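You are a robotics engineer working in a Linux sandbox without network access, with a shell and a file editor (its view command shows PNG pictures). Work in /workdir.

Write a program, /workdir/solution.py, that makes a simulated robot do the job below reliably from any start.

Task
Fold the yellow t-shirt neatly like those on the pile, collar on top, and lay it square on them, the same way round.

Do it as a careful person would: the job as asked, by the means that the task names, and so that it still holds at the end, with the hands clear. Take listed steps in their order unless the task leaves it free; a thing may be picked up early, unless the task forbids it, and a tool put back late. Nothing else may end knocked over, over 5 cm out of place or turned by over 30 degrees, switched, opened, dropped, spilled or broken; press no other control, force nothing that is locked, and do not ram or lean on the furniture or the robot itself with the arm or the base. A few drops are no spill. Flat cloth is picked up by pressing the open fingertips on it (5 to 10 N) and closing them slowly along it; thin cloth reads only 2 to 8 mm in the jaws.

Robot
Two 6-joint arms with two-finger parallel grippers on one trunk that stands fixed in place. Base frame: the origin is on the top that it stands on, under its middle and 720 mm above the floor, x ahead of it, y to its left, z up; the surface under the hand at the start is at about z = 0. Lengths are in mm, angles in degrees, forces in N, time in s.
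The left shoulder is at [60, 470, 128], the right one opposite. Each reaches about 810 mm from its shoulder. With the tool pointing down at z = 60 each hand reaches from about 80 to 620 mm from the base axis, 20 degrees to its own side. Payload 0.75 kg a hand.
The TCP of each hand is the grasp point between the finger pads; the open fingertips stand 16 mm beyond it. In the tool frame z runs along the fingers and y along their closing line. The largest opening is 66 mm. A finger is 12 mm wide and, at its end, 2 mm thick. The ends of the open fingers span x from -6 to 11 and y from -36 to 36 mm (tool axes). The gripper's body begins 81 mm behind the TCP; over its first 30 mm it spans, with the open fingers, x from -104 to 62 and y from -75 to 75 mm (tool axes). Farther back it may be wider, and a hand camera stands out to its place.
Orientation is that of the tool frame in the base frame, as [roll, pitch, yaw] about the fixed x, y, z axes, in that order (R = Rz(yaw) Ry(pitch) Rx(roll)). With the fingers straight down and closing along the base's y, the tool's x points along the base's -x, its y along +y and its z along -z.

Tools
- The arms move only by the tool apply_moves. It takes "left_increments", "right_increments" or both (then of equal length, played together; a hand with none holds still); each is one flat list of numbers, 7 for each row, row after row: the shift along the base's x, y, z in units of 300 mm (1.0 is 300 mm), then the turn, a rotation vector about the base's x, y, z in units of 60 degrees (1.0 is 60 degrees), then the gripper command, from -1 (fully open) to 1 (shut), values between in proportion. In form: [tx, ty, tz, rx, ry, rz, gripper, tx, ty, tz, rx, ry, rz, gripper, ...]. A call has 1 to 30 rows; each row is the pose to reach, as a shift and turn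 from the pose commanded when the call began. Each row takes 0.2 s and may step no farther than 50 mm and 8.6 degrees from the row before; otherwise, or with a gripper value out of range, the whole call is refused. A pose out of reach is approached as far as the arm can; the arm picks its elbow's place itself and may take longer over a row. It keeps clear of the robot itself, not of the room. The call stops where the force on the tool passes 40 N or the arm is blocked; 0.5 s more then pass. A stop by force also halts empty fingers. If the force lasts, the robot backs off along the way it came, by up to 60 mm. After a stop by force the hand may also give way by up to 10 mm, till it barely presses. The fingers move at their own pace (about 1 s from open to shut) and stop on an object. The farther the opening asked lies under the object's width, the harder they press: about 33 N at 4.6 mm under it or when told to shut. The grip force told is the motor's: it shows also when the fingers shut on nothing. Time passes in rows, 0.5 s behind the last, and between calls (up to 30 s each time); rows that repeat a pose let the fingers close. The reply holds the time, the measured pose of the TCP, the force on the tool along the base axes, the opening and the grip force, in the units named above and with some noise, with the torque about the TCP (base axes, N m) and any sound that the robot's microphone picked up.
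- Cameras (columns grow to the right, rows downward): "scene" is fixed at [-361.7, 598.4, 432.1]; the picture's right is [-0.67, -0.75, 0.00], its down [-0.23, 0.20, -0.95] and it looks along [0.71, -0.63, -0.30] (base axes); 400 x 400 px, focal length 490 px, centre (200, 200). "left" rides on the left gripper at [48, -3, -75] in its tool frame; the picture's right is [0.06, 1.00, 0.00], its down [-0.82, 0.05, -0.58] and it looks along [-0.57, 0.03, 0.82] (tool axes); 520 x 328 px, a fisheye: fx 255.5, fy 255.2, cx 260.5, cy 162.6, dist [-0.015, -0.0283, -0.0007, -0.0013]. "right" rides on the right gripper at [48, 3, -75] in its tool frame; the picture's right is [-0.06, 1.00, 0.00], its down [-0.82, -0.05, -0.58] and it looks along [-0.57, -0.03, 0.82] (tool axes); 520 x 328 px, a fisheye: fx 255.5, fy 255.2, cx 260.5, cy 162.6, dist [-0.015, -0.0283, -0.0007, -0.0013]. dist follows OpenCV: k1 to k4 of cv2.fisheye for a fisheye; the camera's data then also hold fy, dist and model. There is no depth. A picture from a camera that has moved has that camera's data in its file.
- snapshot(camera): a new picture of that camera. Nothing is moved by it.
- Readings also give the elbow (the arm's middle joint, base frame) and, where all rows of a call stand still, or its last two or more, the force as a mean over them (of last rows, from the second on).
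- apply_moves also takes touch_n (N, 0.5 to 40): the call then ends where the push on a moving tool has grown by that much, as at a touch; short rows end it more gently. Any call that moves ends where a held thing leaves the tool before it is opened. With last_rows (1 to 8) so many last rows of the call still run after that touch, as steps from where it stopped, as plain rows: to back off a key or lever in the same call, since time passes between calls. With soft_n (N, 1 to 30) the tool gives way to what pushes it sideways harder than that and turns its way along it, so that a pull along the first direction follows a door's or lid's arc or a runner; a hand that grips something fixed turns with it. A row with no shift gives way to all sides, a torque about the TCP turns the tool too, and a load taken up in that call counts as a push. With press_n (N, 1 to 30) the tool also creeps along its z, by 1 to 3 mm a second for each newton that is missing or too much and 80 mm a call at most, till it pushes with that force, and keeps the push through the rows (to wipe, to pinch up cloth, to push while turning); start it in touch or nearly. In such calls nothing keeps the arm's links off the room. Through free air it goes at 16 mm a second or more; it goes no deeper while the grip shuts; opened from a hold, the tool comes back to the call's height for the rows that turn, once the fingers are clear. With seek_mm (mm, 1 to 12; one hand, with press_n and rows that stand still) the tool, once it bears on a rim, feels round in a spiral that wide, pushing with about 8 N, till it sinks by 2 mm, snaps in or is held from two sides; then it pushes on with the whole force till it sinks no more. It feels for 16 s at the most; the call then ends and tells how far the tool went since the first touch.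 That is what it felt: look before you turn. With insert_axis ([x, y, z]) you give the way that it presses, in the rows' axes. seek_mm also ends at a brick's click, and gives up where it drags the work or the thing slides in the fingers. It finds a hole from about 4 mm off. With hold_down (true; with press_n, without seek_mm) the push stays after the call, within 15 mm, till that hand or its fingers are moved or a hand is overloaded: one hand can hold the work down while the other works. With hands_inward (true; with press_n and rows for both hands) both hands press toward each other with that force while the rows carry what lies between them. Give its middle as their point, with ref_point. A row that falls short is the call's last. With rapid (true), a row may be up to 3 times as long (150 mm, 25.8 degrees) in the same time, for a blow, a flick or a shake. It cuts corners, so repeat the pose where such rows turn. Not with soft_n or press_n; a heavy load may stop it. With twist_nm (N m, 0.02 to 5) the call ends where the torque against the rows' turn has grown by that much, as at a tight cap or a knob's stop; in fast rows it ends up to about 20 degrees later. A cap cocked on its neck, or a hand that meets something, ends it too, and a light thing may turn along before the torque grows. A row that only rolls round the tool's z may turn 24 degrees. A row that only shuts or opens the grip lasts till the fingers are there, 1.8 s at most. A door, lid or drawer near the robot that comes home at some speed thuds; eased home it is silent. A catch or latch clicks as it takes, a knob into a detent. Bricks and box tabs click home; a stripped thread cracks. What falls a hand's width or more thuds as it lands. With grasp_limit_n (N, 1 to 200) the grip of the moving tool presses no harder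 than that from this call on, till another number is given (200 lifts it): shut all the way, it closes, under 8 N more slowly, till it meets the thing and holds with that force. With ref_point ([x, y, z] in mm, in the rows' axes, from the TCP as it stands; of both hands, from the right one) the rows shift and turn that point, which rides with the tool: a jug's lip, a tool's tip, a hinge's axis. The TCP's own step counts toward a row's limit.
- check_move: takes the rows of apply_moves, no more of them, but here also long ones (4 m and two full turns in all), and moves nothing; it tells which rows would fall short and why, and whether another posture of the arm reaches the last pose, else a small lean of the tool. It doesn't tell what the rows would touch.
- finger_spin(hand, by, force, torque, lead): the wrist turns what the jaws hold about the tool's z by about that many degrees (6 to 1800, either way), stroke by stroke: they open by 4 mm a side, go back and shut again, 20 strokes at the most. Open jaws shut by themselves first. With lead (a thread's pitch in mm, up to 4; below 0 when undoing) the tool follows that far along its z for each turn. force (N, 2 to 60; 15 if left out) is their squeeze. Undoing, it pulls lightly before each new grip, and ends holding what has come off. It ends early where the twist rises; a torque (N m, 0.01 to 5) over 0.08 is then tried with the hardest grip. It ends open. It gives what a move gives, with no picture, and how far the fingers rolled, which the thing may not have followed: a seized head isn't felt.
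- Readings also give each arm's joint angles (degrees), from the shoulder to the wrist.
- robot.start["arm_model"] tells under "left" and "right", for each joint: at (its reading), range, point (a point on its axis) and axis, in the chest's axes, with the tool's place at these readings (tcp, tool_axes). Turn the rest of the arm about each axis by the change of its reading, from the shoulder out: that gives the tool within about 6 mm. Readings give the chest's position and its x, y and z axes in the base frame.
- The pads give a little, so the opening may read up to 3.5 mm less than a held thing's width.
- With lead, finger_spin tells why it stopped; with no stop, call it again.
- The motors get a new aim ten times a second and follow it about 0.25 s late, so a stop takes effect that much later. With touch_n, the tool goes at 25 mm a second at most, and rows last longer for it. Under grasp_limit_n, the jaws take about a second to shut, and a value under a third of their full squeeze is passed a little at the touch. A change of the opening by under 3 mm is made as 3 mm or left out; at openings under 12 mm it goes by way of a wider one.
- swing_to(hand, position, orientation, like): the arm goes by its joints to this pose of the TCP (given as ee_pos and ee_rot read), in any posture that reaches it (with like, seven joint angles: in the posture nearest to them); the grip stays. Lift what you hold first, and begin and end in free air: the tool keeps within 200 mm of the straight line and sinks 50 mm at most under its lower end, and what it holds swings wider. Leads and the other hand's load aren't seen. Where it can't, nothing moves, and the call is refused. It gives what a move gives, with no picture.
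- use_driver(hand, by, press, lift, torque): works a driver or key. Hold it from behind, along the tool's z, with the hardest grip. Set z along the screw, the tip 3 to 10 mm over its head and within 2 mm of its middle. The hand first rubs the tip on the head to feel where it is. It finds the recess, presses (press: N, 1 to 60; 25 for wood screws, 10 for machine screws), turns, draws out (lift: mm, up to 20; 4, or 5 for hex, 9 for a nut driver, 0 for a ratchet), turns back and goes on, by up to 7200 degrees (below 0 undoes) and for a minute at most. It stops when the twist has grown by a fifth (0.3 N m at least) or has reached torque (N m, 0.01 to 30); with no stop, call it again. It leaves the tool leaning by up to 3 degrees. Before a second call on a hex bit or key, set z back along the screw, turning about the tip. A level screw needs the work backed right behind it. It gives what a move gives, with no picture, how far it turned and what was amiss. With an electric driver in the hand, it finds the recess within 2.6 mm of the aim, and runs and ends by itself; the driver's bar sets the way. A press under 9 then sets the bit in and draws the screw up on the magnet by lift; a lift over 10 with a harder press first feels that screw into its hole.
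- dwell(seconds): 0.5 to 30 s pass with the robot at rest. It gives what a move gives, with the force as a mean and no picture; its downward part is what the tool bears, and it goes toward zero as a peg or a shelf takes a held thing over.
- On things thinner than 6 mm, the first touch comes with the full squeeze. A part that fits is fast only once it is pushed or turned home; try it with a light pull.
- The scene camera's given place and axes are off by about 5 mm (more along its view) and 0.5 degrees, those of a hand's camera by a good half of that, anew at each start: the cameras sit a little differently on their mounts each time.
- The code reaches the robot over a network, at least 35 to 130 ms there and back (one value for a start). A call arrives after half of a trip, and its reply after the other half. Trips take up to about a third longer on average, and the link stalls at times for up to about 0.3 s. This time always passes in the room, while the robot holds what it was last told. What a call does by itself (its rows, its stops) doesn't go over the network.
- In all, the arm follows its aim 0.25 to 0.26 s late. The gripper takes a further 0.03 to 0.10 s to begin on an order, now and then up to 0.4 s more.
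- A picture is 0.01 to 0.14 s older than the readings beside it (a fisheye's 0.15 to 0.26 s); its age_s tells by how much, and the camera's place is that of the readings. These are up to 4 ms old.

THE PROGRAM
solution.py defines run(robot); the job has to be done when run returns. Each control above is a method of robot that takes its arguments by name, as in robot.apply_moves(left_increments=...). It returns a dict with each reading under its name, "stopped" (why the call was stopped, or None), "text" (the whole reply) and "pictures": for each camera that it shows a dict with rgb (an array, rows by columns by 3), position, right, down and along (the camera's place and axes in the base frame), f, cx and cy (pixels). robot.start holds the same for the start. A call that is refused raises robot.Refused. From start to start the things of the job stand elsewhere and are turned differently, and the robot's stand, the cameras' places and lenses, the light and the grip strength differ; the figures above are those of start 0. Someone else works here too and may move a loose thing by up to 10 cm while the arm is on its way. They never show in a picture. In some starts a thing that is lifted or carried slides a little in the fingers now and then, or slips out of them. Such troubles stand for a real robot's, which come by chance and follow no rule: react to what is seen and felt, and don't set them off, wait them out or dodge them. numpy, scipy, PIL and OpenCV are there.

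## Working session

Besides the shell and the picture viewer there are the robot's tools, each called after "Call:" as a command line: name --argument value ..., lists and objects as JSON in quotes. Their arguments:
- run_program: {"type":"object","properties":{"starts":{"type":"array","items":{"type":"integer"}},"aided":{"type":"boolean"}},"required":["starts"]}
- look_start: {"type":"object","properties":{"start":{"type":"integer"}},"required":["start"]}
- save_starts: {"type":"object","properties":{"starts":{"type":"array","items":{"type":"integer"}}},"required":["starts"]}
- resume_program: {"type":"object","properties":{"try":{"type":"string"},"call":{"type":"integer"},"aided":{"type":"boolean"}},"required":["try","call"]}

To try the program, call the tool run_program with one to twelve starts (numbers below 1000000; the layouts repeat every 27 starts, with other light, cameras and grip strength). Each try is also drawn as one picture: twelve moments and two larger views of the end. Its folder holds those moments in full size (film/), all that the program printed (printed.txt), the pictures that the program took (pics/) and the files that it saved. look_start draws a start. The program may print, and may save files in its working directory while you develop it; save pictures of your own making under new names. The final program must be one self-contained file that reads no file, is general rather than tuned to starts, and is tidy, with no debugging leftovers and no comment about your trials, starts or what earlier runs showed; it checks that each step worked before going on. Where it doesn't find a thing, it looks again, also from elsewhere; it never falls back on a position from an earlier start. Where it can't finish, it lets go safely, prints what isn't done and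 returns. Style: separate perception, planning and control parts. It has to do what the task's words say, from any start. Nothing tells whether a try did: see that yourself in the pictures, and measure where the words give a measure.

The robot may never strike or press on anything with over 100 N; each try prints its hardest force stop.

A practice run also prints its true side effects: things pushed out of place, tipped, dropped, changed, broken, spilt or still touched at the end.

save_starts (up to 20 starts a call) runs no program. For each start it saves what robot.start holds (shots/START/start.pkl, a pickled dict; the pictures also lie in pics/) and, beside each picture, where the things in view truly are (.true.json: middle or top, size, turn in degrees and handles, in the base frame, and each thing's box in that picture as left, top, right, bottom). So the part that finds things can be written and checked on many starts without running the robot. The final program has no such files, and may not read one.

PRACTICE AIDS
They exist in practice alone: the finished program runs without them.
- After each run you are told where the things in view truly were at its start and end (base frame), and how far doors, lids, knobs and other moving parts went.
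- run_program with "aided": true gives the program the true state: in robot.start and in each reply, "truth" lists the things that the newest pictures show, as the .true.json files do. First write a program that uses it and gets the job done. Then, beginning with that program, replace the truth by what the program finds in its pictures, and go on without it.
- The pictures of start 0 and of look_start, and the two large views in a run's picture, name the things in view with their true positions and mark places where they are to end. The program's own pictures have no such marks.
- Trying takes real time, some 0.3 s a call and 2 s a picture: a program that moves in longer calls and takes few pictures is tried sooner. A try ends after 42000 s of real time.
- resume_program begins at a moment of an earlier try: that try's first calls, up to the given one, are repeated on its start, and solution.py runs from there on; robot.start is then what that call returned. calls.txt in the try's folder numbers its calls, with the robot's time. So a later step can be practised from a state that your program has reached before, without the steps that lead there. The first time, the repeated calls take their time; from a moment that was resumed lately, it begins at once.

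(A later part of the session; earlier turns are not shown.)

```bash
cd /workdir; for s in 40 41 42 43 48 49; do echo "== $s"; grep -v "^  pile\|^  shift" runs/028_start$s/log.txt | cut -c1-150 | sed 's/STEP //; s/ call / @/; s/ real / t/' | tr '\n' '|' | fold -w 4000; echo; done
```

```text
== 40
pile [ 117.4 -203.1  -14.6  179.   217.9] 41.0 placement (array([376.,  84.]), np.float64(117.5))|VARIANT 13 25.0 52.0 1.4 8.0|drag @54 t245|  [57] t=93.4 t25 l [149.6 288.   19.3] F[ 0.  -0.5  3.3] w46.0 |  [58] t=99.0 t277 l [149.6 287.   19. ] F[-0.1 -0.5  5.2] w3.5 |  [60] t=103.6 t196 l [252.3  10.3 521.1] F[-2.1  5.  -5.6] w3.5 |  [62] t=108.1 t150 l [553.3 354.9  25.8] F[-5.5  1.1  0.4] w3.2 |  [64] t=110.8 t62 l [552.9 355.2  79.7] F[ 1.5 -0.8 -2.8] w46.2 |lay_by_ends @87 t1117|  [91] t=144.7 t16 l [550.4 349.3  18.6] F[-0.2  1.   2. ] w46.0 r [401.4   5.9  17.4] F[1.3 0.8 1.4] w46.0 |  [92] t=146.5 t55 l [550.  349.3  17.2] F[-0.6  0.8  1.9] w2.5 r [401.8   6.4  15.9] F[5.9 7.3 7.5] w2.2 |  [94] t=150.3 t124 l [195.3 268.9 361. ] F[ 2.4 -2.3  3.9] w2.5 r [ 204.8 -123.4  358.3] F[3.6 6.6 4.7] w2.2 |  [96] t=154.6 t135 l [576.4 263.6  25. ] F[-8.   2.6  0.1] w2.5 r [ 581.4 -121.3   21.3] F[-8.5 -5.3  0.3] w2.2 |  [98] t=156.4 t60 l [577.6 263.4  80.7] F[ 0.5 -1.  -1.6] w46.0 r [ 582.5 -120.9   68.7] F[-0.3 -0.8 -2.8] w46.0 |lay_by_hem @109 t1575|  [114] t=180.2 t18 l [260.2 182.   19.7] F[-1.6  1.9 10.1] w45.5 r [293.5 -99.6  18.2] F[-1.  -0.8  6.9] w45.8 |  [115] t=181.8 t69 l [272.7 168.8  19.6] F[-1.7  2.2 10.2] w3.0 r [303.4 -84.9  18.2] F[-2.5 -2.6  7. ] w3.2 |  [119] t=182.9 t33 l [272.7 168.7  19.6] F[-1.5  1.8 10. ] w3.0 r [303.5 -84.9  18.2] F[-1.6 -2.8  7.5] w3.2 |  [123] t=188.3 t148 l [353.8 383.1 442.3] F[ 4.2 -2.4  3.8] w2.8 r [136.8 242.7 422.3] F[  0.  -10.7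  -5.2] w3.0 |  [127] t=193.4 t148 l [566.2  -2.6  14.9] F[-6.   6.1  1. ] w2.8 r [ 348.3 -137.7   22.1] F[ 4.1  4.7 -0.4] w3.0 |  [131] t=196.7 t102 l [580.1 -23.8  65.8] F[ 0.7  0.2 -2.7] w46.2 r [ 360.  -158.8   78.7] F[-1.1 -0.1 -2.1] w46.0 |fold_side @143 t2205| fold [ 1.4 91.5] [1, 1] shape [371.6  68.1] 116.0 [] 5.3|  [147] t=213.9 t18 l [474.1 272.9  20.7] F[-1.5 -0.6  8.6] w46.2 r [580.3 -52.6  19.8] F[ 0.4 -0.8  4.7] w46.0 |  [148] t=215.1 t45 l [464.1 268.1  20.3] F[ 5.5 -1.9  8.6] w3.2 r [566.5 -48.2  19.7] F[7.4 5.2 7.1] w2.0 |  [152] t=216.2 t26 l [463.9 268.1  20.3] F[ 5.8 -2.1  8.5] w3.2 r [566.4 -48.2  19.7] F[7.5 5.6 7.1] w2.0 |  [156] t=220.1 t137 l [314.1 191.6  32.2] F[-0.4  0.   1.3] w3.2 r [510.6 -92.8  27.3] F[-5.9 -4.7  0.5] w2.0 |  [160] t=223.6 t168 l [313.8 191.5  86.6] F[ 0.2  0.2 -2.9] w45.5 r [509.7 -91.9  85.9] F[ 0.9  0.8 -1.8] w46.0 |fold_side @173 t2710| fold [178.6  99.6] [1, 1] shape [380.1  70.2] 119.0 [-2.  83.4] 3.8|  [178] t=248.5 t17 l [135.1  71.2  20.1] F[ 0.6 -0.8 10.3] w45.8 r [ 361.6 -165.5   19.1] F[ 0.3 -0.7  8.4] w45.8 |  [179] t=249.7 t42 l [146.1  74.8  19.9] F[-0.5 -4.6 11.2] w2.2 r [ 366.1 -150.6   19. ] F[-4.2 -5.5 13.5] w2.0 |  [183] t=250.7 t31 l [146.1  74.8  19.9] F[-0.4 -3.9  9.7] w2.2 r [ 366.3 -150.4   19. ] F[-3.6 -4.7 12.3] w2.0 |  [187] t=254.3 t131 l [339.7 179.9  33.4] F[-0.3 -0.8  1.6] w2.2 r [ 400.7 -143.1   33.3] F[-1.3 -1.4  1.5] w1.8 |  [191] t=256.5 t87 l [341.8 180.7  87.8] F[-0.9 -0.8 -1.8] w46.2 r [ 400.2 -145.9   86.2] F[ 0.   1.  -2.3] w46.2 |fold_half @204 t3139| strip [375.2  61.  116.4 185.2 436.9]|  [209] t=282.6 t30 l [347.1 271.7  18.9] F[-0.4  0.7  7.7] w50.0 r [212.  196.3  21.2] F[0.3 0.4 5.3] w50.0 |  [210] t=283.4 t26 l [347.9 271.1  18.5] F[-1.8  0.4 11.8] w49.8 r [212.  196.1  21.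 ] F[-0.3 -1.9  4.4] w50.0 |  [211] t=284.7 t52 l [352.9 254.5  19.5] F[-3.8  3.9 16.2] w4.0 r [221.6 183.8  22.1] F[0.7 9.8 6. ] w3.8 |  [215] t=285.7 t35 l [352.9 254.4  19.5] F[-4.7  3.8 15. ] w4.0 r [221.7 183.6  22.2] F[0.8 9.2 5. ] w3.8 |  [219] t=288.1 t96 l [345.5 259.4 223.2] F[ 0.2 -1.  -1.5] w3.8 r [221.5 181.2 213.5] F[-0.8 -0.4 -2.9] w3.5 |  [223] t=291.7 t125 l [469.   30.6  31.9] F[ 0.4 -0.8  1.6] w3.8 r [334.8 -47.1  35. ] F[1.  1.6 1.7] w3.5 |  [227] t=294.1 t95 l [490.9  -8.1  83.7] F[ 0.6  0.2 -2.3] w46.5 r [355.1 -87.8  87.9] F[-1.6  0.2 -3.3] w46.0 | packet [388.9  57.  292.4] 208x227 f0.92 g3/7 s4.8 None|lay_on_pile @246 t3773|  [250] t=322.6 t41 l [480.8  58.7  23
.9] F[ 0.2  0.5 10.3] w51.5 r [325.2 -18.7  21.8] F[0.3 1.1 3.6] w52.0 |  [251] t=324.3 t140 l [467.3  52.6  24.4] F[ 1.6 -2.5 10.8] w7.8 r [338.2 -12.7  24.2] F[-3.5 -4.3  8.6] w4.8 |  [255] t=325.3 t65 l [467.3  52.6  24.5] F[ 1.9 -0.9 11. ] w7.8 r [338.4 -12.6  24.2] F[-3.1 -5.5  8.4] w4.8 |  [259] t=329.3 t264 l [ 45.5 -96.6 239. ] F[-0.7  7.7 -4. ] w7.0 r [   9.  -247.1  243.3] F[-0.2  3.2  2. ] w4.5 |  [263] t=332.2 t265 l [ 184.3 -140.4   73.6] F[-2.6  5.9 -0.3] w7.0 r [ 149.1 -285.7   77.5] F[-2.   0.7  2.5] w4.5 |  [267] t=335.3 t213 l [ 186.4 -128.6  128.5] F[-0.7  3.  -1.2] w46.0 r [ 149.6 -291.5  132.3] F[ 0.7  0.2 -2.7] w45.5 |ON PILE [1.  9.4 1.2] 213x226 f0.89 g3/15 s5.4 the folded shirt measures 213 by 226 mm|Starting again: the folded shirt measures 213 by 226 mm|VARIANT 13 0.0 60.0 2.1 18.0|drag @285 t4955|  [289] t=364.8 t38 l [ 236.1 -188.3   67.6] F[-0.4  1.2  0.8] w46.0 |  [290] t=366.2 t72 l [ 235.1 -187.9   64.9] F[-1.1  6.4  0.9] w1.5 |  [292] t=369.8 t169 l [253.8   6.7 519.4] F[ 2.3 -5.4  5.7] w1.5 |  [294] t=374.3 t183 l [553.4 352.4  24.8] F[-5.3  1.2  0.3] w1.5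 |  [296] t=376.6 t72 l [554.6 352.3  80.2] F[ 0.9  0.8 -1.3] w46.5 |lay_by_ends @319 t5641|  [323] t=411.6 t15 l [547.9 341.5  17.3] F[1.1 0.5 1.5] w46.0 r [304.3 -18.2  16. ] F[-1.1 -0.6  8.5] w45.5 |  [324] t=417.2 t229 l [548.1 341.3  17. ] F[-1.4  0.2  4. ] w3.0 r [308.5 -19.7  16. ] F[0.7 1.1 7. ] w2.2 |  [326] t=420.8 t155 l [204.5 296.1 360. ] F[ 0.6 -1.7  2.6] w2.8 r [ 204.5 -154.2  359.5] F[2.1 4.9 4.1] w2.2 |  [328] t=424.9 t193 l [585.8 292.2  24.9] F[-7.2  1.9  0.2] w2.8 r [ 580.  -147.    22.8] F[-9.5 -5.8 -0.4] w2.0 |  [330] t=427.6 t108 l [585.8 292.2  78.8] F[ 0.4 -1.3 -1.9] w46.5 r [ 583.  -148.9   73.4] F[-6.9 -4.2 -0.5] w46.0 |lay_by_ends @341 t6426|  [346] t=451.3 t18 l [385.9 290.3  16.9] F[-2.6  0.5  9.4] w46.0 r [ 578.  -136.4   15.9] F[1.5 1.2 4.3] w45.5 |  [347] t=452.1 t32 l [386.  290.4  16.9] F[-5.1  0.4 13.2] w46.0 r [ 578.  -136.3   15.9] F[-0.4 -2.1  3.7] w45.5 |  [348] t=457.7 t318 l [387.  289.9  16.9] F[-5.1  1.7 11.9] w4.5 r [ 575.3 -130.9   15.5] F[-1.1 -0.9  4.6] w2.8 |  [350] t=461.5 t164 l [201.4 306.6 361.1] F[ 2.6 -2.1  3. ] w2.2 r [ 200.3 -155.6  359.9] F[2.1 5.4 5.1] w2.8 |  [352] t=465.7 t210 l [584.5 299.   25.4] F[-8.5  2.  -0.2] w2.2 r [ 579.6 -150.    21.3] F[-9.5 -5.4  0.4] w2.8 |  [354] t=468.4 t129 l [583.4 299.   80. ] F[ 1.6 -1.8 -2.1] w45.5 r [ 579.1 -150.4   66.6] F[ 0.   1.1 -3.2] w46.2 |lay_by_ends @365 t7392|  [370] t=492.4 t23 l [576.3 294.2  19. ] F[ 0.8 -1.3  0.8] w46.0 r [290.5 -54.9  16.1] F[ 0.5 -0.8  6. ] w46.0 |  [371] t=494.2 t102 l [575.3 294.1  17.2] F[-1.8  0.7  3.6] w3.2 r [286.3 -51.6  16. ] F[-0.3 -1.9  3.1] w1.8 |  [373] t=498.1 t182 l [197.1 301.3 362.2] F[ 1.6 -1.   3.5] w3.2 r [ 205.9 -155.8  360.2] F[1.8 4.2 3.4] w1.5 |  [375] t=502.3 t215 l [579.5 294.2  25.6] F[-7.8  2.4  0.3] w3.2 r [ 583.8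 -150.8   20.9] F[-8.7 -5.1  1.1] w1.5 |  [377] t=505.4 t97 l [579.3 294.5  81.1] F[ 0.  0. -2.] w46.0 r [ 582.7 -151.5   64.2] F[-2.6 -1.7 -1.8] w45.8 |lay_by_hem @388 t8104|  [393] t=528.3 t18 l [288.6 246.1  19.2] F[-0.9  1.8  8.7] w45.8 r [269.4 -52.4  18.7] F[0.9 0.  4.2] w45.5 |  [394] t=530.0 t63 l [301.1 232.   18.9] F[-2.2  2.6 10.5] w3.0 r [279.5 -39.3  18.2] F[-2.5 -3.9  6.1] w3.8 |  [398] t=531.0 t36 l [301.2 232.   18.9] F[-0.9  2.4 10.3] w3.0 r [279.6 -39.2  18.2] F[-2.2 -3.9  6.1] w3.8 |  [402] t=536.1 t156 l [359.2 383.9 442.1] F[ 3.2 -1.1  3.3] w2.8 r [131.1 238.3 426. ] F[  0.1 -10.2  -4.4] w3.5 |  [406] t=541.1 t125 l [571.2   0.   15.4] F[-6.2  6.3  1.2] w2.8 r [ 341.  -141.6   24.4] F[ 3.   5.  -0.8] w3.5 |  [410] t=543.6 t69 l [573.3  -1.3  67.5] F[ 8.6 -7.2 -1.1] w46.5 r [ 340.7 -141.8   79. ] F[-0.1  0.  -2.7] w46.2 |fold_side @422 t8684| fold [ 2.1 91.5] [1, 1] shape [373.7  86.9] 117.2 [] 4.0|  [426] t=560.9 t31 l [484.  303.4  20.6] F[-1.8  0.7  8.3] w46.0 r [576.7 -33.5  19.3] F[2.3 2.  4.2] w46.0 |  [427] t=562.6 t80 l [473.4 298.5  20.2] F[ 6.1 -
0.5  9.2] w3.5 r [562.5 -28.8  19.3] F[4.8 4.6 5.4] w2.8 |  [431] t=563.6 t34 l [473.3 298.5  20.2] F[ 5.1 -1.2  9.8] w3.5 r [562.3 -28.8  19.4] F[4.  2.  5.5] w2.8 |  [435] t=567.4 t127 l [292.6 195.8  33.2] F[ 1.  -0.8  1.2] w3.5 r [526.8 -67.2  33.1] F[-2.4 -2.   0.9] w2.5 |  [439] t=570.1 t83 l [292.5 195.4  86.3] F[ 0.2 -0.1 -3. ] w45.5 r [524.4 -66.1  85.2] F[10.1  6.8  0.9] w45.5 |fold_side @452 t9161| fold [177.9 105. ] [1, 1] shape [384.   87.9] 116.4 [ 3.6 78. ] 2.7|  [457] t=595.0 t19 l [135.4  86.4  19.8] F[ 0.   2.1 12.5] w45.8 r [ 354.6 -160.9   18.1] F[-0.3 -0.9  5.3] w45.5 |  [458] t=596.6 t66 l [148.6  91.3  20.1] F[-1.  -2.3  8.5] w4.0 r [ 360.  -143.4   17.9] F[-2.  -3.7  9.4] w3.0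 |  [462] t=597.6 t30 l [148.6  91.3  20.1] F[-0.9 -2.2  7.1] w4.0 r [ 360.1 -143.2   17.9] F[-2.  -3.1  9.6] w3.0 |  [466] t=601.4 t132 l [358.6 188.2  33.1] F[ 0.3 -1.6  1.8] w4.0 r [ 388.4 -140.4   33.6] F[0.4 0.5 1.4] w3.0 |  [470] t=603.5 t71 l [359.2 188.8  87.7] F[ 0.6 -0.7 -2. ] w45.5 r [ 387.5 -144.    85.4] F[-0.7 -1.3 -2.1] w46.0 |fold_half @483 t9598| strip [378.   66.3 115.7 188.5 438. ]|  [487] t=623.6 t31 l [334.6 284.4  18.6] F[ 0.4 -0.1  3.7] w49.5 r [227.5 213.7  20.6] F[ 0.4 -2.4  3.9] w50.0 |  [488] t=624.4 t23 l [334.8 284.2  18.2] F[-1.5  0.5  9.5] w49.5 r [227.6 213.6  20.4] F[-0.2 -4.8  3.6] w50.0 |  [489] t=625.6 t45 l [341.2 267.2  19.1] F[-2.6  3.3 11. ] w3.5 r [237.  204.2  21.5] F[0.8 9.4 4.5] w4.0 |  [493] t=626.6 t27 l [341.2 267.1  19.1] F[-2.8  3.4 10. ] w3.5 r [237.  204.2  21.5] F[0.7 9.4 4.4] w4.0 |  [497] t=629.0 t80 l [334.2 273.5 225.6] F[-0.3 -0.7 -2. ] w2.8 r [233.1 201.1 215.1] F[-1.  -6.4 -3. ] w4.0 |  [501] t=632.6 t122 l [466.   15.7  38.4] F[-0.6 -0.8  1.1] w2.5 r [350.5 -41.8  35.3] F[1.5 0.4 2. ] w4.0 |  [505] t=635.0 t69 l [487.8 -19.1  84.5] F[ 8.2 -7.1  0.3] w46.2 r [368.9 -80.5  89.1] F[-0.6  0.4 -2.1] w46.2 | packet [378.8  58.  289.7] 196x225 f0.91 g4/15 s5.0 None|lay_on_pile @523 t10113|  [527] t=660.3 t32 l [463.7  60.   24. ] F[ 1.2 -0.6  6.4] w59.8 r [318.7 -12.4  19.7] F[-0.7 -1.1  7.2] w60.0 |  [528] t=661.9 t84 l [446.9  56.7  24.8] F[ 2.3 -1.6  9.4] w7.2 r [337.8  -2.9  21.7] F[-1.7 -2.6  7.5] w7.5 |  [532] t=663.0 t92 l [446.8  56.7  24.8] F[ 2.7 -2.9  8.3] w7.2 r [338.   -2.9  21.8] F[-1.4 -2.5  8.8] w7.5 |  [536] t=667.0 t219 l [  42.6 -108.2  231.8] F[-0.5  5.  -2.7] w6.8 r [  12.5 -241.4  237.1] F[ 1.8 -0.2 -3.4] w6.8 |  [540] t=669.6 t159 l [ 173.2 -143.5   74.1] F[-2.5  8.3 -0.9] w6.8 r [ 146.  -274.6   78.1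] F[-1.   0.9  2.3] w6.8 |  [544] t=672.0 t95 l [ 183.7 -126.2  126.7] F[ 0.8 -1.3 -2.3] w45.8 r [ 146.9 -292.3  133.4] F[ 0.  -0.2 -1.9] w45.8 |ON PILE [-2.9  5.1  5.9] 192x226 f0.89 g5/17 s6.1 None|PLACE OK|DONE|
== 41
pile [  -6.2 -175.6  -10.   180.7  219.1] 41.0 placement (array([296.,   4.]), np.float64(90.0))|VARIANT 14 25.0 60.0 1.4 8.0|drag @54 t252|  [57] t=102.4 t35 l [ 42.1 291.4  17.9] F[ 0.1  1.1 13.2] w45.9 |  [58] t=108.0 t281 l [ 39.9 291.4  17.4] F[-1.8 -0.1 16. ] w4.8 |  [60] t=112.5 t185 l [250.4   2.5 528.8] F[-2.6  4.  -6.6] w4.4 |  [62] t=117.2 t158 l [451.9 416.8  24.5] F[ 0.1 -0.7  1.3] w4.1 |  [64] t=119.0 t38 l [452.9 417.9  77.7] F[ 0.2  0.  -3.3] w45.9 |lay_by_ends @75 t1114|  [80] t=145.7 t19 l [448.4 409.1  16.4] F[0.2 0.3 5.2] w45.5 r [291.    2.5  17.4] F[-0.8 -0.6 11. ] w45.9 |  [81] t=146.5 t30 l [448.6 409.1  16.2] F[-2.1  0.9 10.4] w45.1 r [291.    2.5  17.4] F[ 0.4  1.8 10.8] w45.9 |  [82] t=152.1 t215 l [450.4 408.5  16. ] F[0.1 0.6 9.9] w3.3 r [291.3   3.1  17.4] F[ 1.  -1.6  7.9] w5.2 |  [84] t=156.0 t127 l [113.8 299.5 361. ] F[ 1.2 -2.2  2.4] w3.3 r [ 116.7 -137.2  356.4] F[0.8 4.8 3.7] w2.2 |  [86] t=160.1 t119 l [492.  298.6  23.9] F[-4.4  1.2  0.4] w3.3 r [ 490.9 -137.1   20.7] F[-5.4 -3.5  0.8] w2.2 |  [88] t=162.0 t44 l [493.6 299.4  78.6] F[ 0.2 -0.2 -2.6] w45.9 r [ 492.9 -138.2   74.9] F[-0.1  0.6 -2.4] w45.9 |lay_by_hem @99 t1755|  [104] t=188.7 t20 l [180.9 231.2  18.8] F[0.3 0.7 8.4] w45.9 r [182.3 -42.4  20.9] F[-0.6 -1.7 13.4] w45.5 |  [105] t=189.9 t43 l [191.6 217.2  18.4] F[-2.9  4.7 12.2] w3.7 r [191.5 -29.2  21.2] F[-2.6 -5.5 15.5] w3.0 |  [109] t=190.9 t21 l [191.8 217.   18.5] F[-1.9  3.7 11.2] w3.3 r [191.5 -29.1  21.2] F[-2.7 -5.7 14.4] w3.0 |  [113] t=197.3 t178 l [421.7 269.4 444. ] F[-3.4  0.5 -4.8] w3.0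 r [153.4 256.6 420.3] F[-0.7 -9.1 -3.9] w3.0 |  [117] t=202.8 t164 l [ 418.6 -173.4   19.5] F[-5.4  8.   3.4] w3.0 r [ 170.8 -177.    23.7] F[1.1 3.5 0.4] w3.0 |  [121] t=205.1 t61 l [ 419.7 -198.5   69. ] F[ 1.7 -0.4 -1.5] w45.9 r [ 173.  -204.8   77.2] F[-0.8  1.3 -2.4] w45.9 |fold_side @133 t2360| fold [ 1.4 92.4] [1, 1] shape [289.4  -8.7] 88.9 [] 6.7|  [137] t=221.8 t16 l [518.1  99.2  14.6] F[-0.6  0.2  6.6] w45.9 r [ 427.2 -207.    18.5] F[-1.5  0.4 10.3] w45.9 |  [138] t=223.5 t49 l [506.8  91.2  15. ] F[ 4.1 -2.3  7.9] w3.0 r [ 419.1 -195.5   18.3] F[ 2.5  1.  12. ] w2.6 |  [142] t=224.6 t22 l [506.7  91.2  15. ] F[ 3.5 -1.8  7.5] w3.0 r [ 419.1 -195.5   18.3] F[ 2.8  0.9 12.3] w2.6 |  [146] t=228.4 t186 l [253.1  93.5  32.3] F[ 1.2 -0.5  0.6] w3.0 r [ 356.2 -208.7   30. ] F[1.1 0.  2.7] w2.6 |  [150] t=230.5 t64 l [252.5  93.2  85.7] F[ 0.7  0.  -2.3] w45.9 r [ 356.6 -209.8   83.3] F[ 0.3 -0.3 -2.8] w45.5 |fold_side @163 t2820| fold [178.6 108.3] [1, 1] shape [296.  -9.] 91.2 [ 0.1 76.4] 6.4|  [168] t=254.7 t24 l [57.9 95.7 20.1] F[0.4 2.  9.5] w45.9 r [ 186.8 -205.1   19.1] F[-1.  -3.2 16.9] w45.1 |  [169] t=256.3 t69 l [75.4 95.2 20.1] F[0.  1.6 8.2] w4.1 r [ 196.5 -191.9   19.4] F[-3.7 -5.8 21.3] w2.2 |  [173] t=257.4 t46 l [75.4 94.9 20.1] F[-0.2  0.4  8.3] w4.1 r [ 196.6 -191.8   19.4] F[-4.4 -5.4 21.1] w2.2 |  [177] t=261.0 t154 l [309.4  94.6  32.4] F[-3.1  2.5  0.2] w4.1 r [ 192.3 -207.5   29.4] F[-0.8  1.   2.4] w2.2 |  [181] t=263.7 t72 l [310.5  93.9  87. ] F[-0.2  0.3 -2.7] w45.9 r [ 194.8 -208.1   83.9] F[-0.1 -0.1 -3. ] w46.2 |fold_half @194 t3305| strip [274.  -26.5  87.  182.  434.9]|  [199] t=287.2 t27 l [361.  163.1  18.3] F[-1.6  1.3  4.5] w50.0 r [201.8 174.8  32.3] F[-2.5 -3.3 14.9] w48.8 |  [200] t=289.0 t84 l [356.9 145.7  19.8] F[-1.4  2.3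  8.4] w3.3 r [210.5 162.7  32.7] F[-0.8  7.2 10.3] w5.5 |  [204] t=290.1 t37 l [357.4 144.9  20. ] F[-0.1  2.4  8.3] w3.3 r [210.6 162.7  32.8] F[ 0.   6.7 11. ] w5.5 |  [208] t=292.5 t77 l [353.8 151.8 222.2] F[-0.2 -0.7 -1.6] w3.3 r [207.7 155.7 219.6] F[ 0.6  1.  -2.2] w4.8 |  [212] t=296.2 t146 l [ 340.3 -125.2   38.5] F[ 1.  -2.   1.5] w3.3 r [ 188.2 -107.1   35.4] F[0.4 0.  2.8] w4.8 |  [216] t=298.6 t94 l [ 338.2 -166.9   84.7] F[  5.4 -11.3  -0.8] w46.2 r [ 188.7 -151.8   88.5] F[-1.3  0.7 -3. ] w45.9 | packet [270.7 -55.6 256.2] 200x225 f0.89 g4/10 s3.5 None|lay_on_pile @234 t3946|  [239] t=330.4 t52
 l [ 337.  -107.1   18.5] F[ 1.1 -1.9  6.5] w60.3 r [184.4 -73.9  24.3] F[-0.5 -3.7 16.4] w59.6 |  [240] t=332.1 t128 l [ 320.1 -101.1   20.9] F[ 0.1 -0.3  9.6] w8.5 r [206.2 -74.8  24.4] F[-0.3 -2.7 11.3] w7.4 |  [244] t=333.1 t67 l [ 320.1 -101.1   21. ] F[0.1 0.  9.1] w8.5 r [206.1 -74.7  24.4] F[-0.1 -2.4 10. ] w7.4 |  [248] t=337.6 t451 l [ -83.9 -105.2  224.3] F[ 0.5  5.  -1.5] w7.8 r [-101.9 -207.5  237.7] F[ 3.1 -2.8 -2.3] w7.4 |  [252] t=340.2 t208 l [  43.5 -129.4   76.8] F[-1.3 -0.6  2.9] w7.8 r [  30.9 -239.8   75.9] F[-0.9  0.3  2. ] w7.0 |  [256] t=342.3 t103 l [  50.2 -121.6  125.6] F[ 0.  -0.6 -2.4] w45.5 r [  37.1 -243.5  132.4] F[-0.9 -1.7 -1.6] w46.2 |ON PILE [-28.6  18.6 -14.5] 228x207 f0.71 g15/52 s5.6 the folded shirt measures 228 by 207 mm|Starting again: the folded shirt measures 228 by 207 mm|VARIANT 14 0.0 52.0 2.1 18.0|drag @287 t7016|Setback: the shirt is no longer where it was seen|drag @313 t8739|  [317] t=435.0 t54 l [  81.9 -125.4   62.3] F[ 0.  -2.4  1.4] w45.5 |  [318] t=436.4 t61 l [  81.8 -125.6   61. ] F[ 0.3 -7.3  1.5] w4.1 |  [320] t=439.9 t138 l [253.4  -4.4 527.2] F[-1.8  2.7 -5.4] w4.1 |  [322] t=444.6 t162 l [451.3 413.6  25.5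] F[ 0.7 -0.9  1.7] w4.1 |  [324] t=446.5 t46 l [452.  414.5  79.7] F[-0.1 -0.8 -3.2] w45.9 |lay_by_ends @335 t9772|  [340] t=473.9 t20 l [452.2 416.8  16.3] F[-0.7  1.2  3.5] w45.9 r [285.7  94.5  18.6] F[ 1.3  4.5 12.5] w46.2 |  [341] t=474.7 t25 l [452.4 416.6  16.2] F[-2.5  0.7 11.1] w45.1 r [285.5  94.1  18.6] F[-2.2 -5.7  5.1] w45.9 |  [342] t=476.5 t61 l [453.5 415.5  16.2] F[-2.1  0.8 10.5] w3.3 r [280.2  96.   18.7] F[-3.7 -6.7  4.7] w2.2 |  [344] t=480.4 t127 l [114.7 263.9 360.1] F[-0.1  1.7 -2.3] w3.3 r [ 115.5 -104.9  356.4] F[1.  6.5 4.8] w2.2 |  [346] t=484.4 t127 l [494.4 259.9  24.7] F[-3.3  2.2  0.6] w3.3 r [ 491.3 -106.2   21. ] F[-4.5 -4.9  0.9] w2.2 |  [348] t=486.3 t55 l [496.5 262.4  79.1] F[ 0.6 -0.1 -2. ] w46.2 r [ 492.9 -106.9   75.4] F[-0.2  0.7 -2.3] w46.2 |lay_by_ends @371 t10327|  [375] t=522.3 t31 l [499.3 257.8  18.5] F[ 0.8 -0.1  0.8] w45.9 r [247.5   9.3  18.1] F[-1.3 -0.3 10.3] w45.5 |  [376] t=527.9 t194 l [499.  257.2  16.9] F[-1.3  0.7  2.8] w3.3 r [246.   12.4  17.7] F[0.7 3.5 9.2] w4.1 |  [378] t=532.1 t119 l [108.3 257.7 362.1] F[ 1.1 -2.3  2.2] w3.3 r [ 115.  -105.5  356.5] F[0.3 6.  4.3] w2.2 |  [380] t=536.1 t157 l [485.7 259.1  24.2] F[-4.1  1.7  0.2] w3.3 r [ 489.7 -107.2   21. ] F[-6.2 -2.7  0.4] w2.2 |  [382] t=538.0 t48 l [487.7 258.9  79. ] F[-0.3  0.1 -2.1] w45.9 r [ 491.9 -106.6   75. ] F[ 0.6  1.  -1.8] w45.5 |lay_by_ends @393 t10960|  [398] t=561.2 t10 l [233.2 291.8  17.2] F[ 0.5 -0.5  2.1] w45.9 r [ 489.8 -101.1   16.2] F[1.1 2.4 8.6] w45.1 |  [399] t=562.0 t19 l [233.5 291.7  16.2] F[-2.   1.9 10.6] w45.9 r [ 489.8 -101.1   16.2] F[3.1 2.3 7.3] w45.1 |  [400] t=567.6 t180 l [232.1 290.   15.9] F[-3.3  2.3 11.9] w3.0 r [ 490.7 -101.    16.2] F[-1.4 -1.4  4.2] w2.6 |  [402] t=571.5 t161 l [113.5 301.6 361.6] F[ 1.6 -2.5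  2.4] w2.6 r [ 113.2 -139.7  357. ] F[1.3 4.4 4.5] w2.6 |  [404] t=575.7 t156 l [491.7 301.5  24.6] F[-4.3  0.9  1.1] w2.6 r [ 487.5 -141.4   20.7] F[-4.9 -4.2  1.4] w2.6 |  [406] t=577.6 t51 l [493.2 301.5  78.6] F[ 0.2  0.1 -2.3] w45.5 r [ 490.1 -141.1   74.6] F[ 1.  -0.2 -2.2] w46.2 |drag @429 t11663|  [432] t=612.3 t9 l [311.5 235.   17.6] F[-0.4  0.8  6.9] w45.5 |  [433] t=617.9 t98 l [311.1 233.8  17.5] F[-0.8 -0.1  9. ] w3.3 |  [435] t=622.4 t81 l [255.3   3.3 529.5] F[-2.4  5.3 -7.3] w3.3 |  [437] t=627.0 t77 l [450.5 417.3  26. ] F[ 0.  -1.   2.2] w3.3 |  [439] t=628.9 t22 l [451.2 418.1  80.7] F[-0.7 -0.6 -2.8] w46.2 |lay_by_ends @450 t12012|  [455] t=653.5 t13 l [448.2 409.4  16.3] F[ 0.  -1.1  3.4] w45.9 r [300.1  49.1  19.5] F[2.2 2.9 9.7] w45.9 |  [456] t=654.3 t15 l [448.3 409.3  16.2] F[-2.5  1.4  8.1] w45.5 r [300.1  49.1  19.5] F[2.7 3.8 7.4] w45.9 |  [457] t=656.7 t52 l [449.6 408.4  16.1] F[-2.1  0.1  7.2] w2.2 r [298.4  48.5  19.2] F[-0.3  1.9  6.7] w4.8 |  [459] t=660.5 t
< truncated lines 8-20 >
...7.5] w7.2 |  [523] t=700.5 t50 l [443.4  30.   16.7] F[ 0.5 -2.   9. ] w6.5 r [333.6 -14.9  25.9] F[-1.4 -4.   8.2] w7.2 |  [527] t=705.0 t230 l [ -21.9 -163.5  224.6] F[ 0.3  1.6 -0.3] w6.1 r [ -52.2 -293.1  237.4] F[-1.   3.5  1.9] w6.8 |  [531] t=707.9 t131 l [  99.5 -181.9   67.1] F[-1.3 -1.9  2.7] w6.1 r [  85.7 -306.    78.8] F[-0.7  2.2  2.4] w6.8 |  [535] t=710.1 t70 l [ 106.8 -173.7  117.2] F[-0.6  1.5 -4.1] w41.0 r [  86.5 -308.2  131.5] F[-1.2  0.4 -1.6] w40.7 |ON PILE [17.3  1.6 -3.3] 248x219 f0.75 g41/47 s-0.0 the folded shirt measures 248 by 219 mm|Starting again: the folded shirt measures 248 by 219 mm|VARIANT 21 25.0 52.0 2.1 18.0|drag @566 t11321|CUT|
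== 49
pile [  73.6 -261.5   -6.1  180.6  218.4] 38.0 placement (array([376.,  84.]), np.float64(117.5))|VARIANT 22 0.0 52.0 1.4 8.0|drag @54 t238|  [57] t=75.2 t26 l [ 41.8 248.6  20.4] F[-0.6  0.   2.4] w45.9 |  [58] t=80.8 t205 l [ 42.3 249.1  19.7] F[-1.2  0.7  3.3] w4.0 |  [60] t=85.4 t180 l [249.1   4.9 532.1] F[-2.6  4.3 -6.2] w4.0 |  [62] t=90.0 t167 l [548.9 356.3  25.2] F[-2.2  0.2  0.8] w3.6 |  [64] t=91.8 t32 l [551.1 356.   82.1] F[ 1.9 -0.4 -2. ] w45.5 |lay_by_ends @75 t908|  [80] t=114.7 t18 l [549.  350.1  18.5] F[0.7 0.2 0.9] w45.5 r [342.5 -21.1  20.2] F[ 2.1  2.3 13.1] w46.2 |  [81] t=115.4 t27 l [549.2 350.   16.2] F[-0.9 -0.5  5.9] w45.5 r [342.6 -20.9  20.2] F[ 2.3  1.9 11.1] w46.2 |  [82] t=116.2 t25 l [549.3 349.9  16.1] F[-1.7  0.1  8.6] w45.2 r [342.5 -20.9  20.2] F[ 2.5  1.8 10.4] w46.2 |  [83] t=121.8 t216 l [550.7 349.3  15.7] F[ 1.  -0.7  8.3] w2.6 r [339.6 -19.9  19.2] F[ 1.5  2.6 10.4] w3.0 |  [85] t=125.6 t129 l [205.6 287.8 363.7] F[ 2.1 -2.4  2.6] w2.6 r [ 204.3 -149.7  358.5] F[3.5 4.1 4.6] w3.0 |  [87] t=129.8 t134 l [587.3 281.1  29.2] F[-7.3  2.5 -0.7] w2.6 r [ 585.2 -151.9   21. ] F[-4.2 -1.8 -0.1] w3.0 |  [89] t=132.2 t78 l [589.2 282.6  80.4] F[ 1.  -0.8 -2.9] w45.5 r [ 586.3 -151.9   75.5] F[9.3 5.7 1. ] w45.5 |lay_by_hem @100 t1604|  [105] t=154.9 t19 l [266.4 189.9  19.6] F[-0.4 -0.7  4.6] w45.5 r [ 282.6 -109.    20.1] F[ 0.2 -0.1 12.7] w45.2 |  [106] t=155.7 t33 l [267.  188.7  19.2] F[-1.   1.1  9. ] w45.5 r [ 282.6 -109.1   20.1] F[ 0.1 -0.1 10.1] w45.5 |  [107] t=156.8 t48 l [279.1 176.3  19. ] F[-2.1  4.1 12.1] w2.6 r [292.  -96.8  20.6] F[-3.3 -4.1  8.9] w3.0 |  [111] t=157.7 t27 l [279.2 176.2  19. ] F[-3.3  4.2 12.1] w2.6 r [292.  -96.8  20.6] F[-3.4 -4.2  9.8] w3.0 |  [115] t=162.8 t141 l [365.8 381.  447.9] F[-4.   0.5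 -5.5] w2.6 r [147.4 236.  418.3] F[ -0.9 -10.   -3.8] w3.0 |  [119] t=167.8 t132 l [570.9 -12.   24.9] F[-7.6  7.1  0.7] w2.6 r [ 334.7 -147.5   23.7] F[ 3.6  4.5 -0.6] w3.0 |  [123] t=170.6 t69 l [571.2 -12.3  80.3] F[ 8.9 -7.6  0.6] w45.9 r [ 335.8 -147.6   77.2] F[-0.3 -0.4 -2.6] w46.2 |fold_side @136 t2167| fold [ 1.4 92.3] [1, 1] shape [375.3  91.5] 115.5 [] 3.3|  [140] t=191.3 t22 l [493.6 288.4  19.8] F[-0.2 -1.4  6.8] w46.2 r [585.7 -44.8  19.9] F[-1.2 -1.   6.3] w46.2 |  [141] t=192.4 t42 l [481.8 283.8  19.5] F[ 5.2 -1.5  9.5] w3.3 r [575.3 -40.2  19.8] F[8.  5.5 8.4] w2.6 |  [145] t=193.3 t30 l [481.6 283.8  19.5] F[ 5.5 -1.3  9. ] w3.3 r [575.2 -40.2  19.9] F[7.2 5.7 7.5] w2.6 |  [149] t=197.1 t116 l [315.4 200.9  33.1] F[ 0.6 -0.1  2.1] w3.3 r [520.2 -76.5  33.2] F[5.8 4.7 1.3] w2.6 |  [153] t=203.2 t258 l [316.8 199.9  88.9] F[ 1.  -0.8 -2.5] w45.5 r [515.1 -73.   85.4] F[8.7 6.7 0.7] w46.5 |fold_side @166 t2724| fold [178.6 107.1] [1, 1] shape [386.   95.2] 116.5 [ 0.6 77.5] 2.4|  [171] t=225.4 t14 l [130.5  81.4  20. ] F[0.3 0.4 9.4] w45.5 r [ 348.6 -153.8   19.8] F[ 0.4 -0.4 10.8] w45.5 |  [172] t=226.6 t40 l [142.1  84.7  19.8] F[-0.7 -3.9 10. ] w3.0 r [ 353.6 -137.6   19.8] F[-4.3 -5.8 12.9] w2.6 |  [176] t=227.5 t29 l [142.1  84.8  19.8] F[-2.  -3.9 11.1] w3.0 r [ 353.8 -137.3   19.8] F[-3.1 -4.9 13.4] w2.6 |  [180] t=231.2 t159 l [352.  181.4  35.1] F[ 0.1 -1.6  1.5] w3.0 r [ 394.  -130.2   32.6] F[-0.1  0.4  1.6] w2.6 |  [184] t=233.0 t66 l [351.2 183.   91.4] F[-1.1 -0.1 -2.6] w46.5 r [ 391.9 -133.    86.3] F[-0.6 -0.2 -2.5] w45.9 |fold_half @197 t3138| strip [375.4  79.  115.4 188.9 428.3]|  [202] t=255.8 t33 l [343.8 286.6  20.7] F[-0.8  0.   2.5] w50.2 r [237.4 204.5  19.5] F[1.1 3.1 6.6] w50.2 |  [203] t=256.6 t18 l [344.3 286.1  19.8] F[-0.7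 -0.3  5.2] w49.8 r [237.4 203.5  19.5] F[0.6 6.2 4.4] w49.8 |  [204] t=258.3 t61 l [348.5 268.2  20.7] F[-3.5  1.9  8.7] w4.0 r [249.8 192.2  21.3] F[ 2.1 10.4  4.2] w4.0 |  [208] t=259.2 t30 l [348.5 268.1  20.8] F[-2.9  2.6  8.6] w4.0 r [249.8 192.1  21.3] F[1.5 8.4 4.6] w4.0 |  [212] t=261.6 t95 l [344.1 276.6 229.5] F[ 0.4  0.7 -2.5] w3.6 r [242.9 193.5 208.5] F[-1.3 -5.9 -2.2] w4.0 |  [216] t=2
65.1 t125 l [467.3  16.1  39.5] F[ 1.6 -1.2  2. ] w3.6 r [350.  -44.3  30.8] F[-0.4  0.4  1.9] w4.0 |  [220] t=267.9 t105 l [487.8 -22.3  99.3] F[-2.5  3.3 -2.3] w45.5 r [364.  -85.1  82.5] F[ 0.3  1.4 -2.6] w45.5 | packet [381.3  72.5 296.4] 190x227 f0.94 g1/6 s4.1 None|lay_on_pile @239 t3757|  [243] t=295.9 t47 l [469.2  76.1  27.7] F[ 0.4 -0.1  4.2] w51.8 r [334.1  -7.9  22.4] F[-0.8 -0.3  8. ] w51.5 |  [244] t=297.8 t183 l [455.5  69.4  28.8] F[ 1.9 -3.4  8.7] w4.6 r [346.5   0.4  24.6] F[-3.8 -5.5  7.6] w4.0 |  [248] t=298.8 t72 l [455.5  69.3  28.8] F[ 1.1 -3.1 10. ] w4.6 r [346.6   0.5  24.7] F[-3.3 -5.4  7.6] w4.0 |  [252] t=302.9 t258 l [ -16.4 -158.9  234.7] F[ 1.3  8.2 -3.4] w4.0 r [ -26.3 -305.6  235.2] F[-1.5  2.5  2.1] w3.6 |  [256] t=305.4 t204 l [ 116.5 -184.3   74.4] F[-1.5 -1.1  2.6] w4.0 r [ 111.2 -318.3   75.7] F[-1.5 -0.1  0. ] w3.6 |  [260] t=307.3 t121 l [ 123.8 -176.3  129.1] F[ 0.3 -1.6 -2.9] w30.0 r [ 114.  -320.2  129. ] F[-0.9 -0.8 -2. ] w29.7 |ON PILE [-32.7 -22.4 -39.3] 230x305 f0.68 g31/81 s0.0 the folded shirt measures 230 by 305 mm|Starting again: the folded shirt measures 230 by 305 mm|VARIANT 22 25.0 60.0 2.1 18.0|drag @290 t6155|  [295] t=354.2 t61 l [ 170.9 -210.4   71. ] F[ 0.6 -3.2  0.9] w45.9 |  [296] t=355.6 t84 l [ 171.6 -209.7   64. ] F[ 0.2 -5.5  0.2] w2.3 |  [298] t=359.1 t226 l [243.4   3.6 530.6] F[ 2.3 -4.9  6.7] w2.3 |  [300]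 t=363.5 t204 l [543.6 358.3  26.7] F[-4.7  0.9  1.5] w2.3 |  [302] t=365.8 t77 l [545.6 358.   82.3] F[ 0.3  0.4 -2.6] w46.5 |lay_by_ends @313 t7695|  [318] t=389.8 t32 l [534.7 362.   19.8] F[0.9 0.2 1.4] w45.9 r [249.7  31.2  20.1] F[ 1.5  2.1 11. ] w45.2 |  [319] t=395.4 t285 l [533.8 362.7  16.6] F[-0.3 -0.3  0.6] w2.0 r [247.9  31.9  20.1] F[-1.2 -4.1  7.2] w2.6 |  [321] t=399.0 t132 l [208.4 289.7 362.5] F[ 2.3 -2.4  2.9] w2.0 r [ 200.5 -154.4  358. ] F[2.3 5.2 4.3] w2.6 |  [323] t=403.4 t170 l [590.6 281.3  27.9] F[-7.2  2.2  0.1] w2.0 r [ 585.3 -157.4   21.3] F[-1.9 -0.2  0.6] w2.6 |  [325] t=405.2 t53 l [591.7 282.7  85. ] F[ 0.9 -1.  -2.3] w45.2 r [ 584.1 -158.5   60.8] F[-0.8 -1.3 -1.9] w45.9 |lay_by_ends @336 t8436|  [341] t=428.1 t14 l [596.4 272.3  20. ] F[-0.1 -0.3  2.2] w45.9 r [334.4 -21.4  20.6] F[ 1.6  1.9 11.4] w45.5 |  [342] t=429.8 t50 l [595.2 271.7  17.7] F[-1.9  1.4  1. ] w2.0 r [331.3 -17.2  20.3] F[ 3.5  6.3 10.3] w2.6 |  [344] t=434.0 t146 l [197.6 273.2 364.7] F[ 2.9 -2.5  1.9] w2.0 r [ 206.9 -139.9  358. ] F[2.9 6.3 4.4] w2.6 |  [346] t=438.0 t145 l [581.4 264.6  27.7] F[-7.1  2.2  0.4] w2.0 r [ 585.7 -140.    22.3] F[-9.6 -5.   0.1] w2.6 |  [348] t=440.4 t75 l [583.5 267.9  84.5] F[ 0.9 -1.4 -2.7] w45.9 r [ 585.6 -142.    74.4] F[-0.7 -1.  -2.3] w45.9 |lay_by_ends @359 t8947|  [364] t=464.1 t19 l [336.6 254.2  19.1] F[ 0.  -0.6  2.8] w45.9 r [ 586.8 -131.9   11.6] F[0.1 1.4 3.7] w45.9 |  [365] t=464.8 t19 l [336.6 254.3  16.6] F[-0.1  0.8  5. ] w45.9 r [ 586.8 -132.    11.5] F[2.3 3.5 2.4] w45.9 |  [366] t=465.6 t19 l [336.7 254.3  16.5] F[-3.5  2.2 10.1] w45.9 r [ 586.8 -132.    11.4] F[2.2 2.7 2.6] w45.9 |  [367] t=471.1 t193 l [337.6 253.7  16.5] F[-3.2  0.6 11. ] w4.0 r [ 584.6 -129.6   11.1] F[1.6 2.2 2.8] w2.6 |  [369] t=475.4 t141 l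 [206.1 297.1 364.1] F[ 3.1 -3.   3. ] w1.7 r [ 199.1 -162.8  357.7] F[3.1 3.7 4.3] w2.6 |  [371] t=479.4 t132 l [589.3 288.4  29. ] F[-7.2  1.8  0.1] w1.7 r [ 581.1 -163.4   19.5] F[-9.7 -4.9  1. ] w2.6 |  [373] t=481.6 t68 l [588.7 289.   80.3] F[ 0.5 -0.1 -2.6] w46.2 r [ 583.4 -162.6   68.3] F[-1.3 -0.8 -1.9] w45.9 |drag @384 t9624|  [387] t=501.6 t11 l [402.5 210.2  18.7] F[-0.1 -0.2  2.5] w45.9 |  [388] t=502.4 t16 l [403.3 209.6  17.7] F[-0.3  0.2  8.6] w45.9 |  [389] t=504.1 t52 l [403.5 209.3  17.8] F[-1.8 -0.2  9.9] w2.3 |  [391] t=508.5 t122 l [252.    8.6 533. ] F[-1.7  4.9 -5.6] w2.0 |  [393] t=512.9 t121 l [548.5 354.3  27.2] F[-5.7  0.8 -0.3] w2.0 |  [395] t=515.1 t35 l [551.2 357.9  81.9] F[ 1.2 -1.2 -2. ] w45.9 |lay_by_ends @406 t10045|  [411] t=538.5 t16 l [541.7 341.8  17.5]
 F[ 0.3 -0.8  1.9] w45.9 r [371.1 -10.1  19.3] F[ 1.1  1.1 10.9] w45.5 |  [412] t=539.3 t21 l [542.  341.6  16. ] F[ 0.  -0.7 11.2] w45.5 r [371.1 -10.1  19.3] F[2.6 1.9 9. ] w45.5 |  [413] t=544.8 t168 l [542.9 341.   15.8] F[-1.6 -0.8  8.2] w2.3 r [373.3 -10.5  19.2] F[1.2 0.4 6.3] w4.6 |  [415] t=548.6 t192 l [206.8 270.5 363.9] F[ 2.6 -2.8  2.9] w2.3 r [ 203.6 -133.5  359.4] F[3.  6.  4.6] w4.3 |  [417] t=552.8 t129 l [586.4 265.1  28.5] F[-7.8  2.2  0.4] w2.3 r [ 584.1 -137.9   23.2] F[-4.4 -2.1  0.4] w4.3 |  [419] t=555.5 t65 l [588.6 270.2  84.9] F[ 0.5 -0.6 -1.8] w46.2 r [ 584.6 -139.4   77.3] F[ 2.9  1.  -2.2] w46.5 |lay_by_ends @430 t10710|  [435] t=578.2 t27 l [584.9 261.9  17.2] F[-0.6 -0.6  8.7] w45.2 r [ 391.7 -130.6   19.4] F[-1.  -1.6 11.1] w45.9 |  [436] t=579.0 t17 l [585.1 261.7  17.1] F[-1.3  0.4 13.5] w44.6 r [ 391.7 -130.6   19.3] F[-1.  -0.8 11.7] w45.9 |  [437] t=584.5 t170 l [588.1 258.8  16.5] F[ 1.5 -0.4  7.3] w2.0 r [ 392.6 -130.7   19.4] F[-0.4 -1.7  8.4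] w5.0 |  [439] t=588.5 t123 l [190.1 280.8 366.2] F[ 3.  -2.4  3. ] w2.0 r [ 207.5 -159.4  358.9] F[2.4 4.8 4.7] w3.3 |  [441] t=592.5 t167 l [573.6 277.9  27.4] F[-6.2  1.7  0.8] w2.0 r [ 586.6 -159.6   19.3] F[-10.   -4.1   0.6] w3.3 |  [443] t=595.4 t114 l [576.8 279.4  82.3] F[ 2.8 -1.6 -1.7] w46.2 r [ 586.6 -161.6   61.2] F[-1.6 -0.7 -2.5] w45.9 |lay_by_ends @454 t11409|  [459] t=618.8 t24 l [423.9 243.3  17.8] F[0.1 0.1 2.2] w45.9 r [ 589.1 -158.9   11.3] F[-0.2  3.8 10.9] w44.9 |  [460] t=619.5 t29 l [424.2 243.3  16.3] F[-4.2  2.   8.6] w45.9 r [ 589.1 -159.    11.3] F[-9.7 -4.9  7.4] w45.2 |  [461] t=621.7 t76 l [428.  247.   16.3] F[-2.5  3.4  7.3] w3.0 r [ 590.1 -155.8   11.1] F[-5.1 -0.9  4.4] w3.6 |  [463] t=625.7 t88 l [208.  290.5 364.8] F[ 2.  -2.3  2.4] w2.6 r [ 205.5 -158.8  359.9] F[2.6 5.7 3.9] w3.3 |  [465] t=629.7 t83 l [590.1 285.1  27.8] F[-6.9  2.2 -0.5] w2.6 r [ 582.6 -159.3   22.9] F[-8.8 -4.4  1. ] w3.3 |  [467] t=631.5 t31 l [591.7 285.   82.2] F[ 0.6 -0.7 -1.6] w45.5 r [ 582.6 -160.8   64.5] F[ 0.  -1.4 -2.2] w46.2 |drag @478 t11836|  [481] t=651.6 t6 l [454.5 257.5  19. ] F[ 1.2 -0.7  2. ] w45.5 |  [482] t=652.3 t5 l [453.9 258.3  16.4] F[ 0.1 -0.3  4.8] w45.5 |  [483] t=653.1 t2 l [454.  258.3  16.3] F[-2.3 -0.7  7.5] w45.5 |  [484] t=654.4 t21 l [457.6 261.9  16.2] F[ 1.8 -0.6  9.4] w2.3 |  [486] t=658.8 t90 l [251.1   8.4 533.2] F[-2.6  5.2 -6.2] w2.3 |  [488] t=663.2 t80 l [547.9 356.1  27.1] F[-5.6  1.   0.5] w2.3 |  [490] t=665.4 t33 l [551.  355.7  82.8] F[ 0.7  0.  -2.4] w45.9 |lay_by_ends @501 t12125|CUT|
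```

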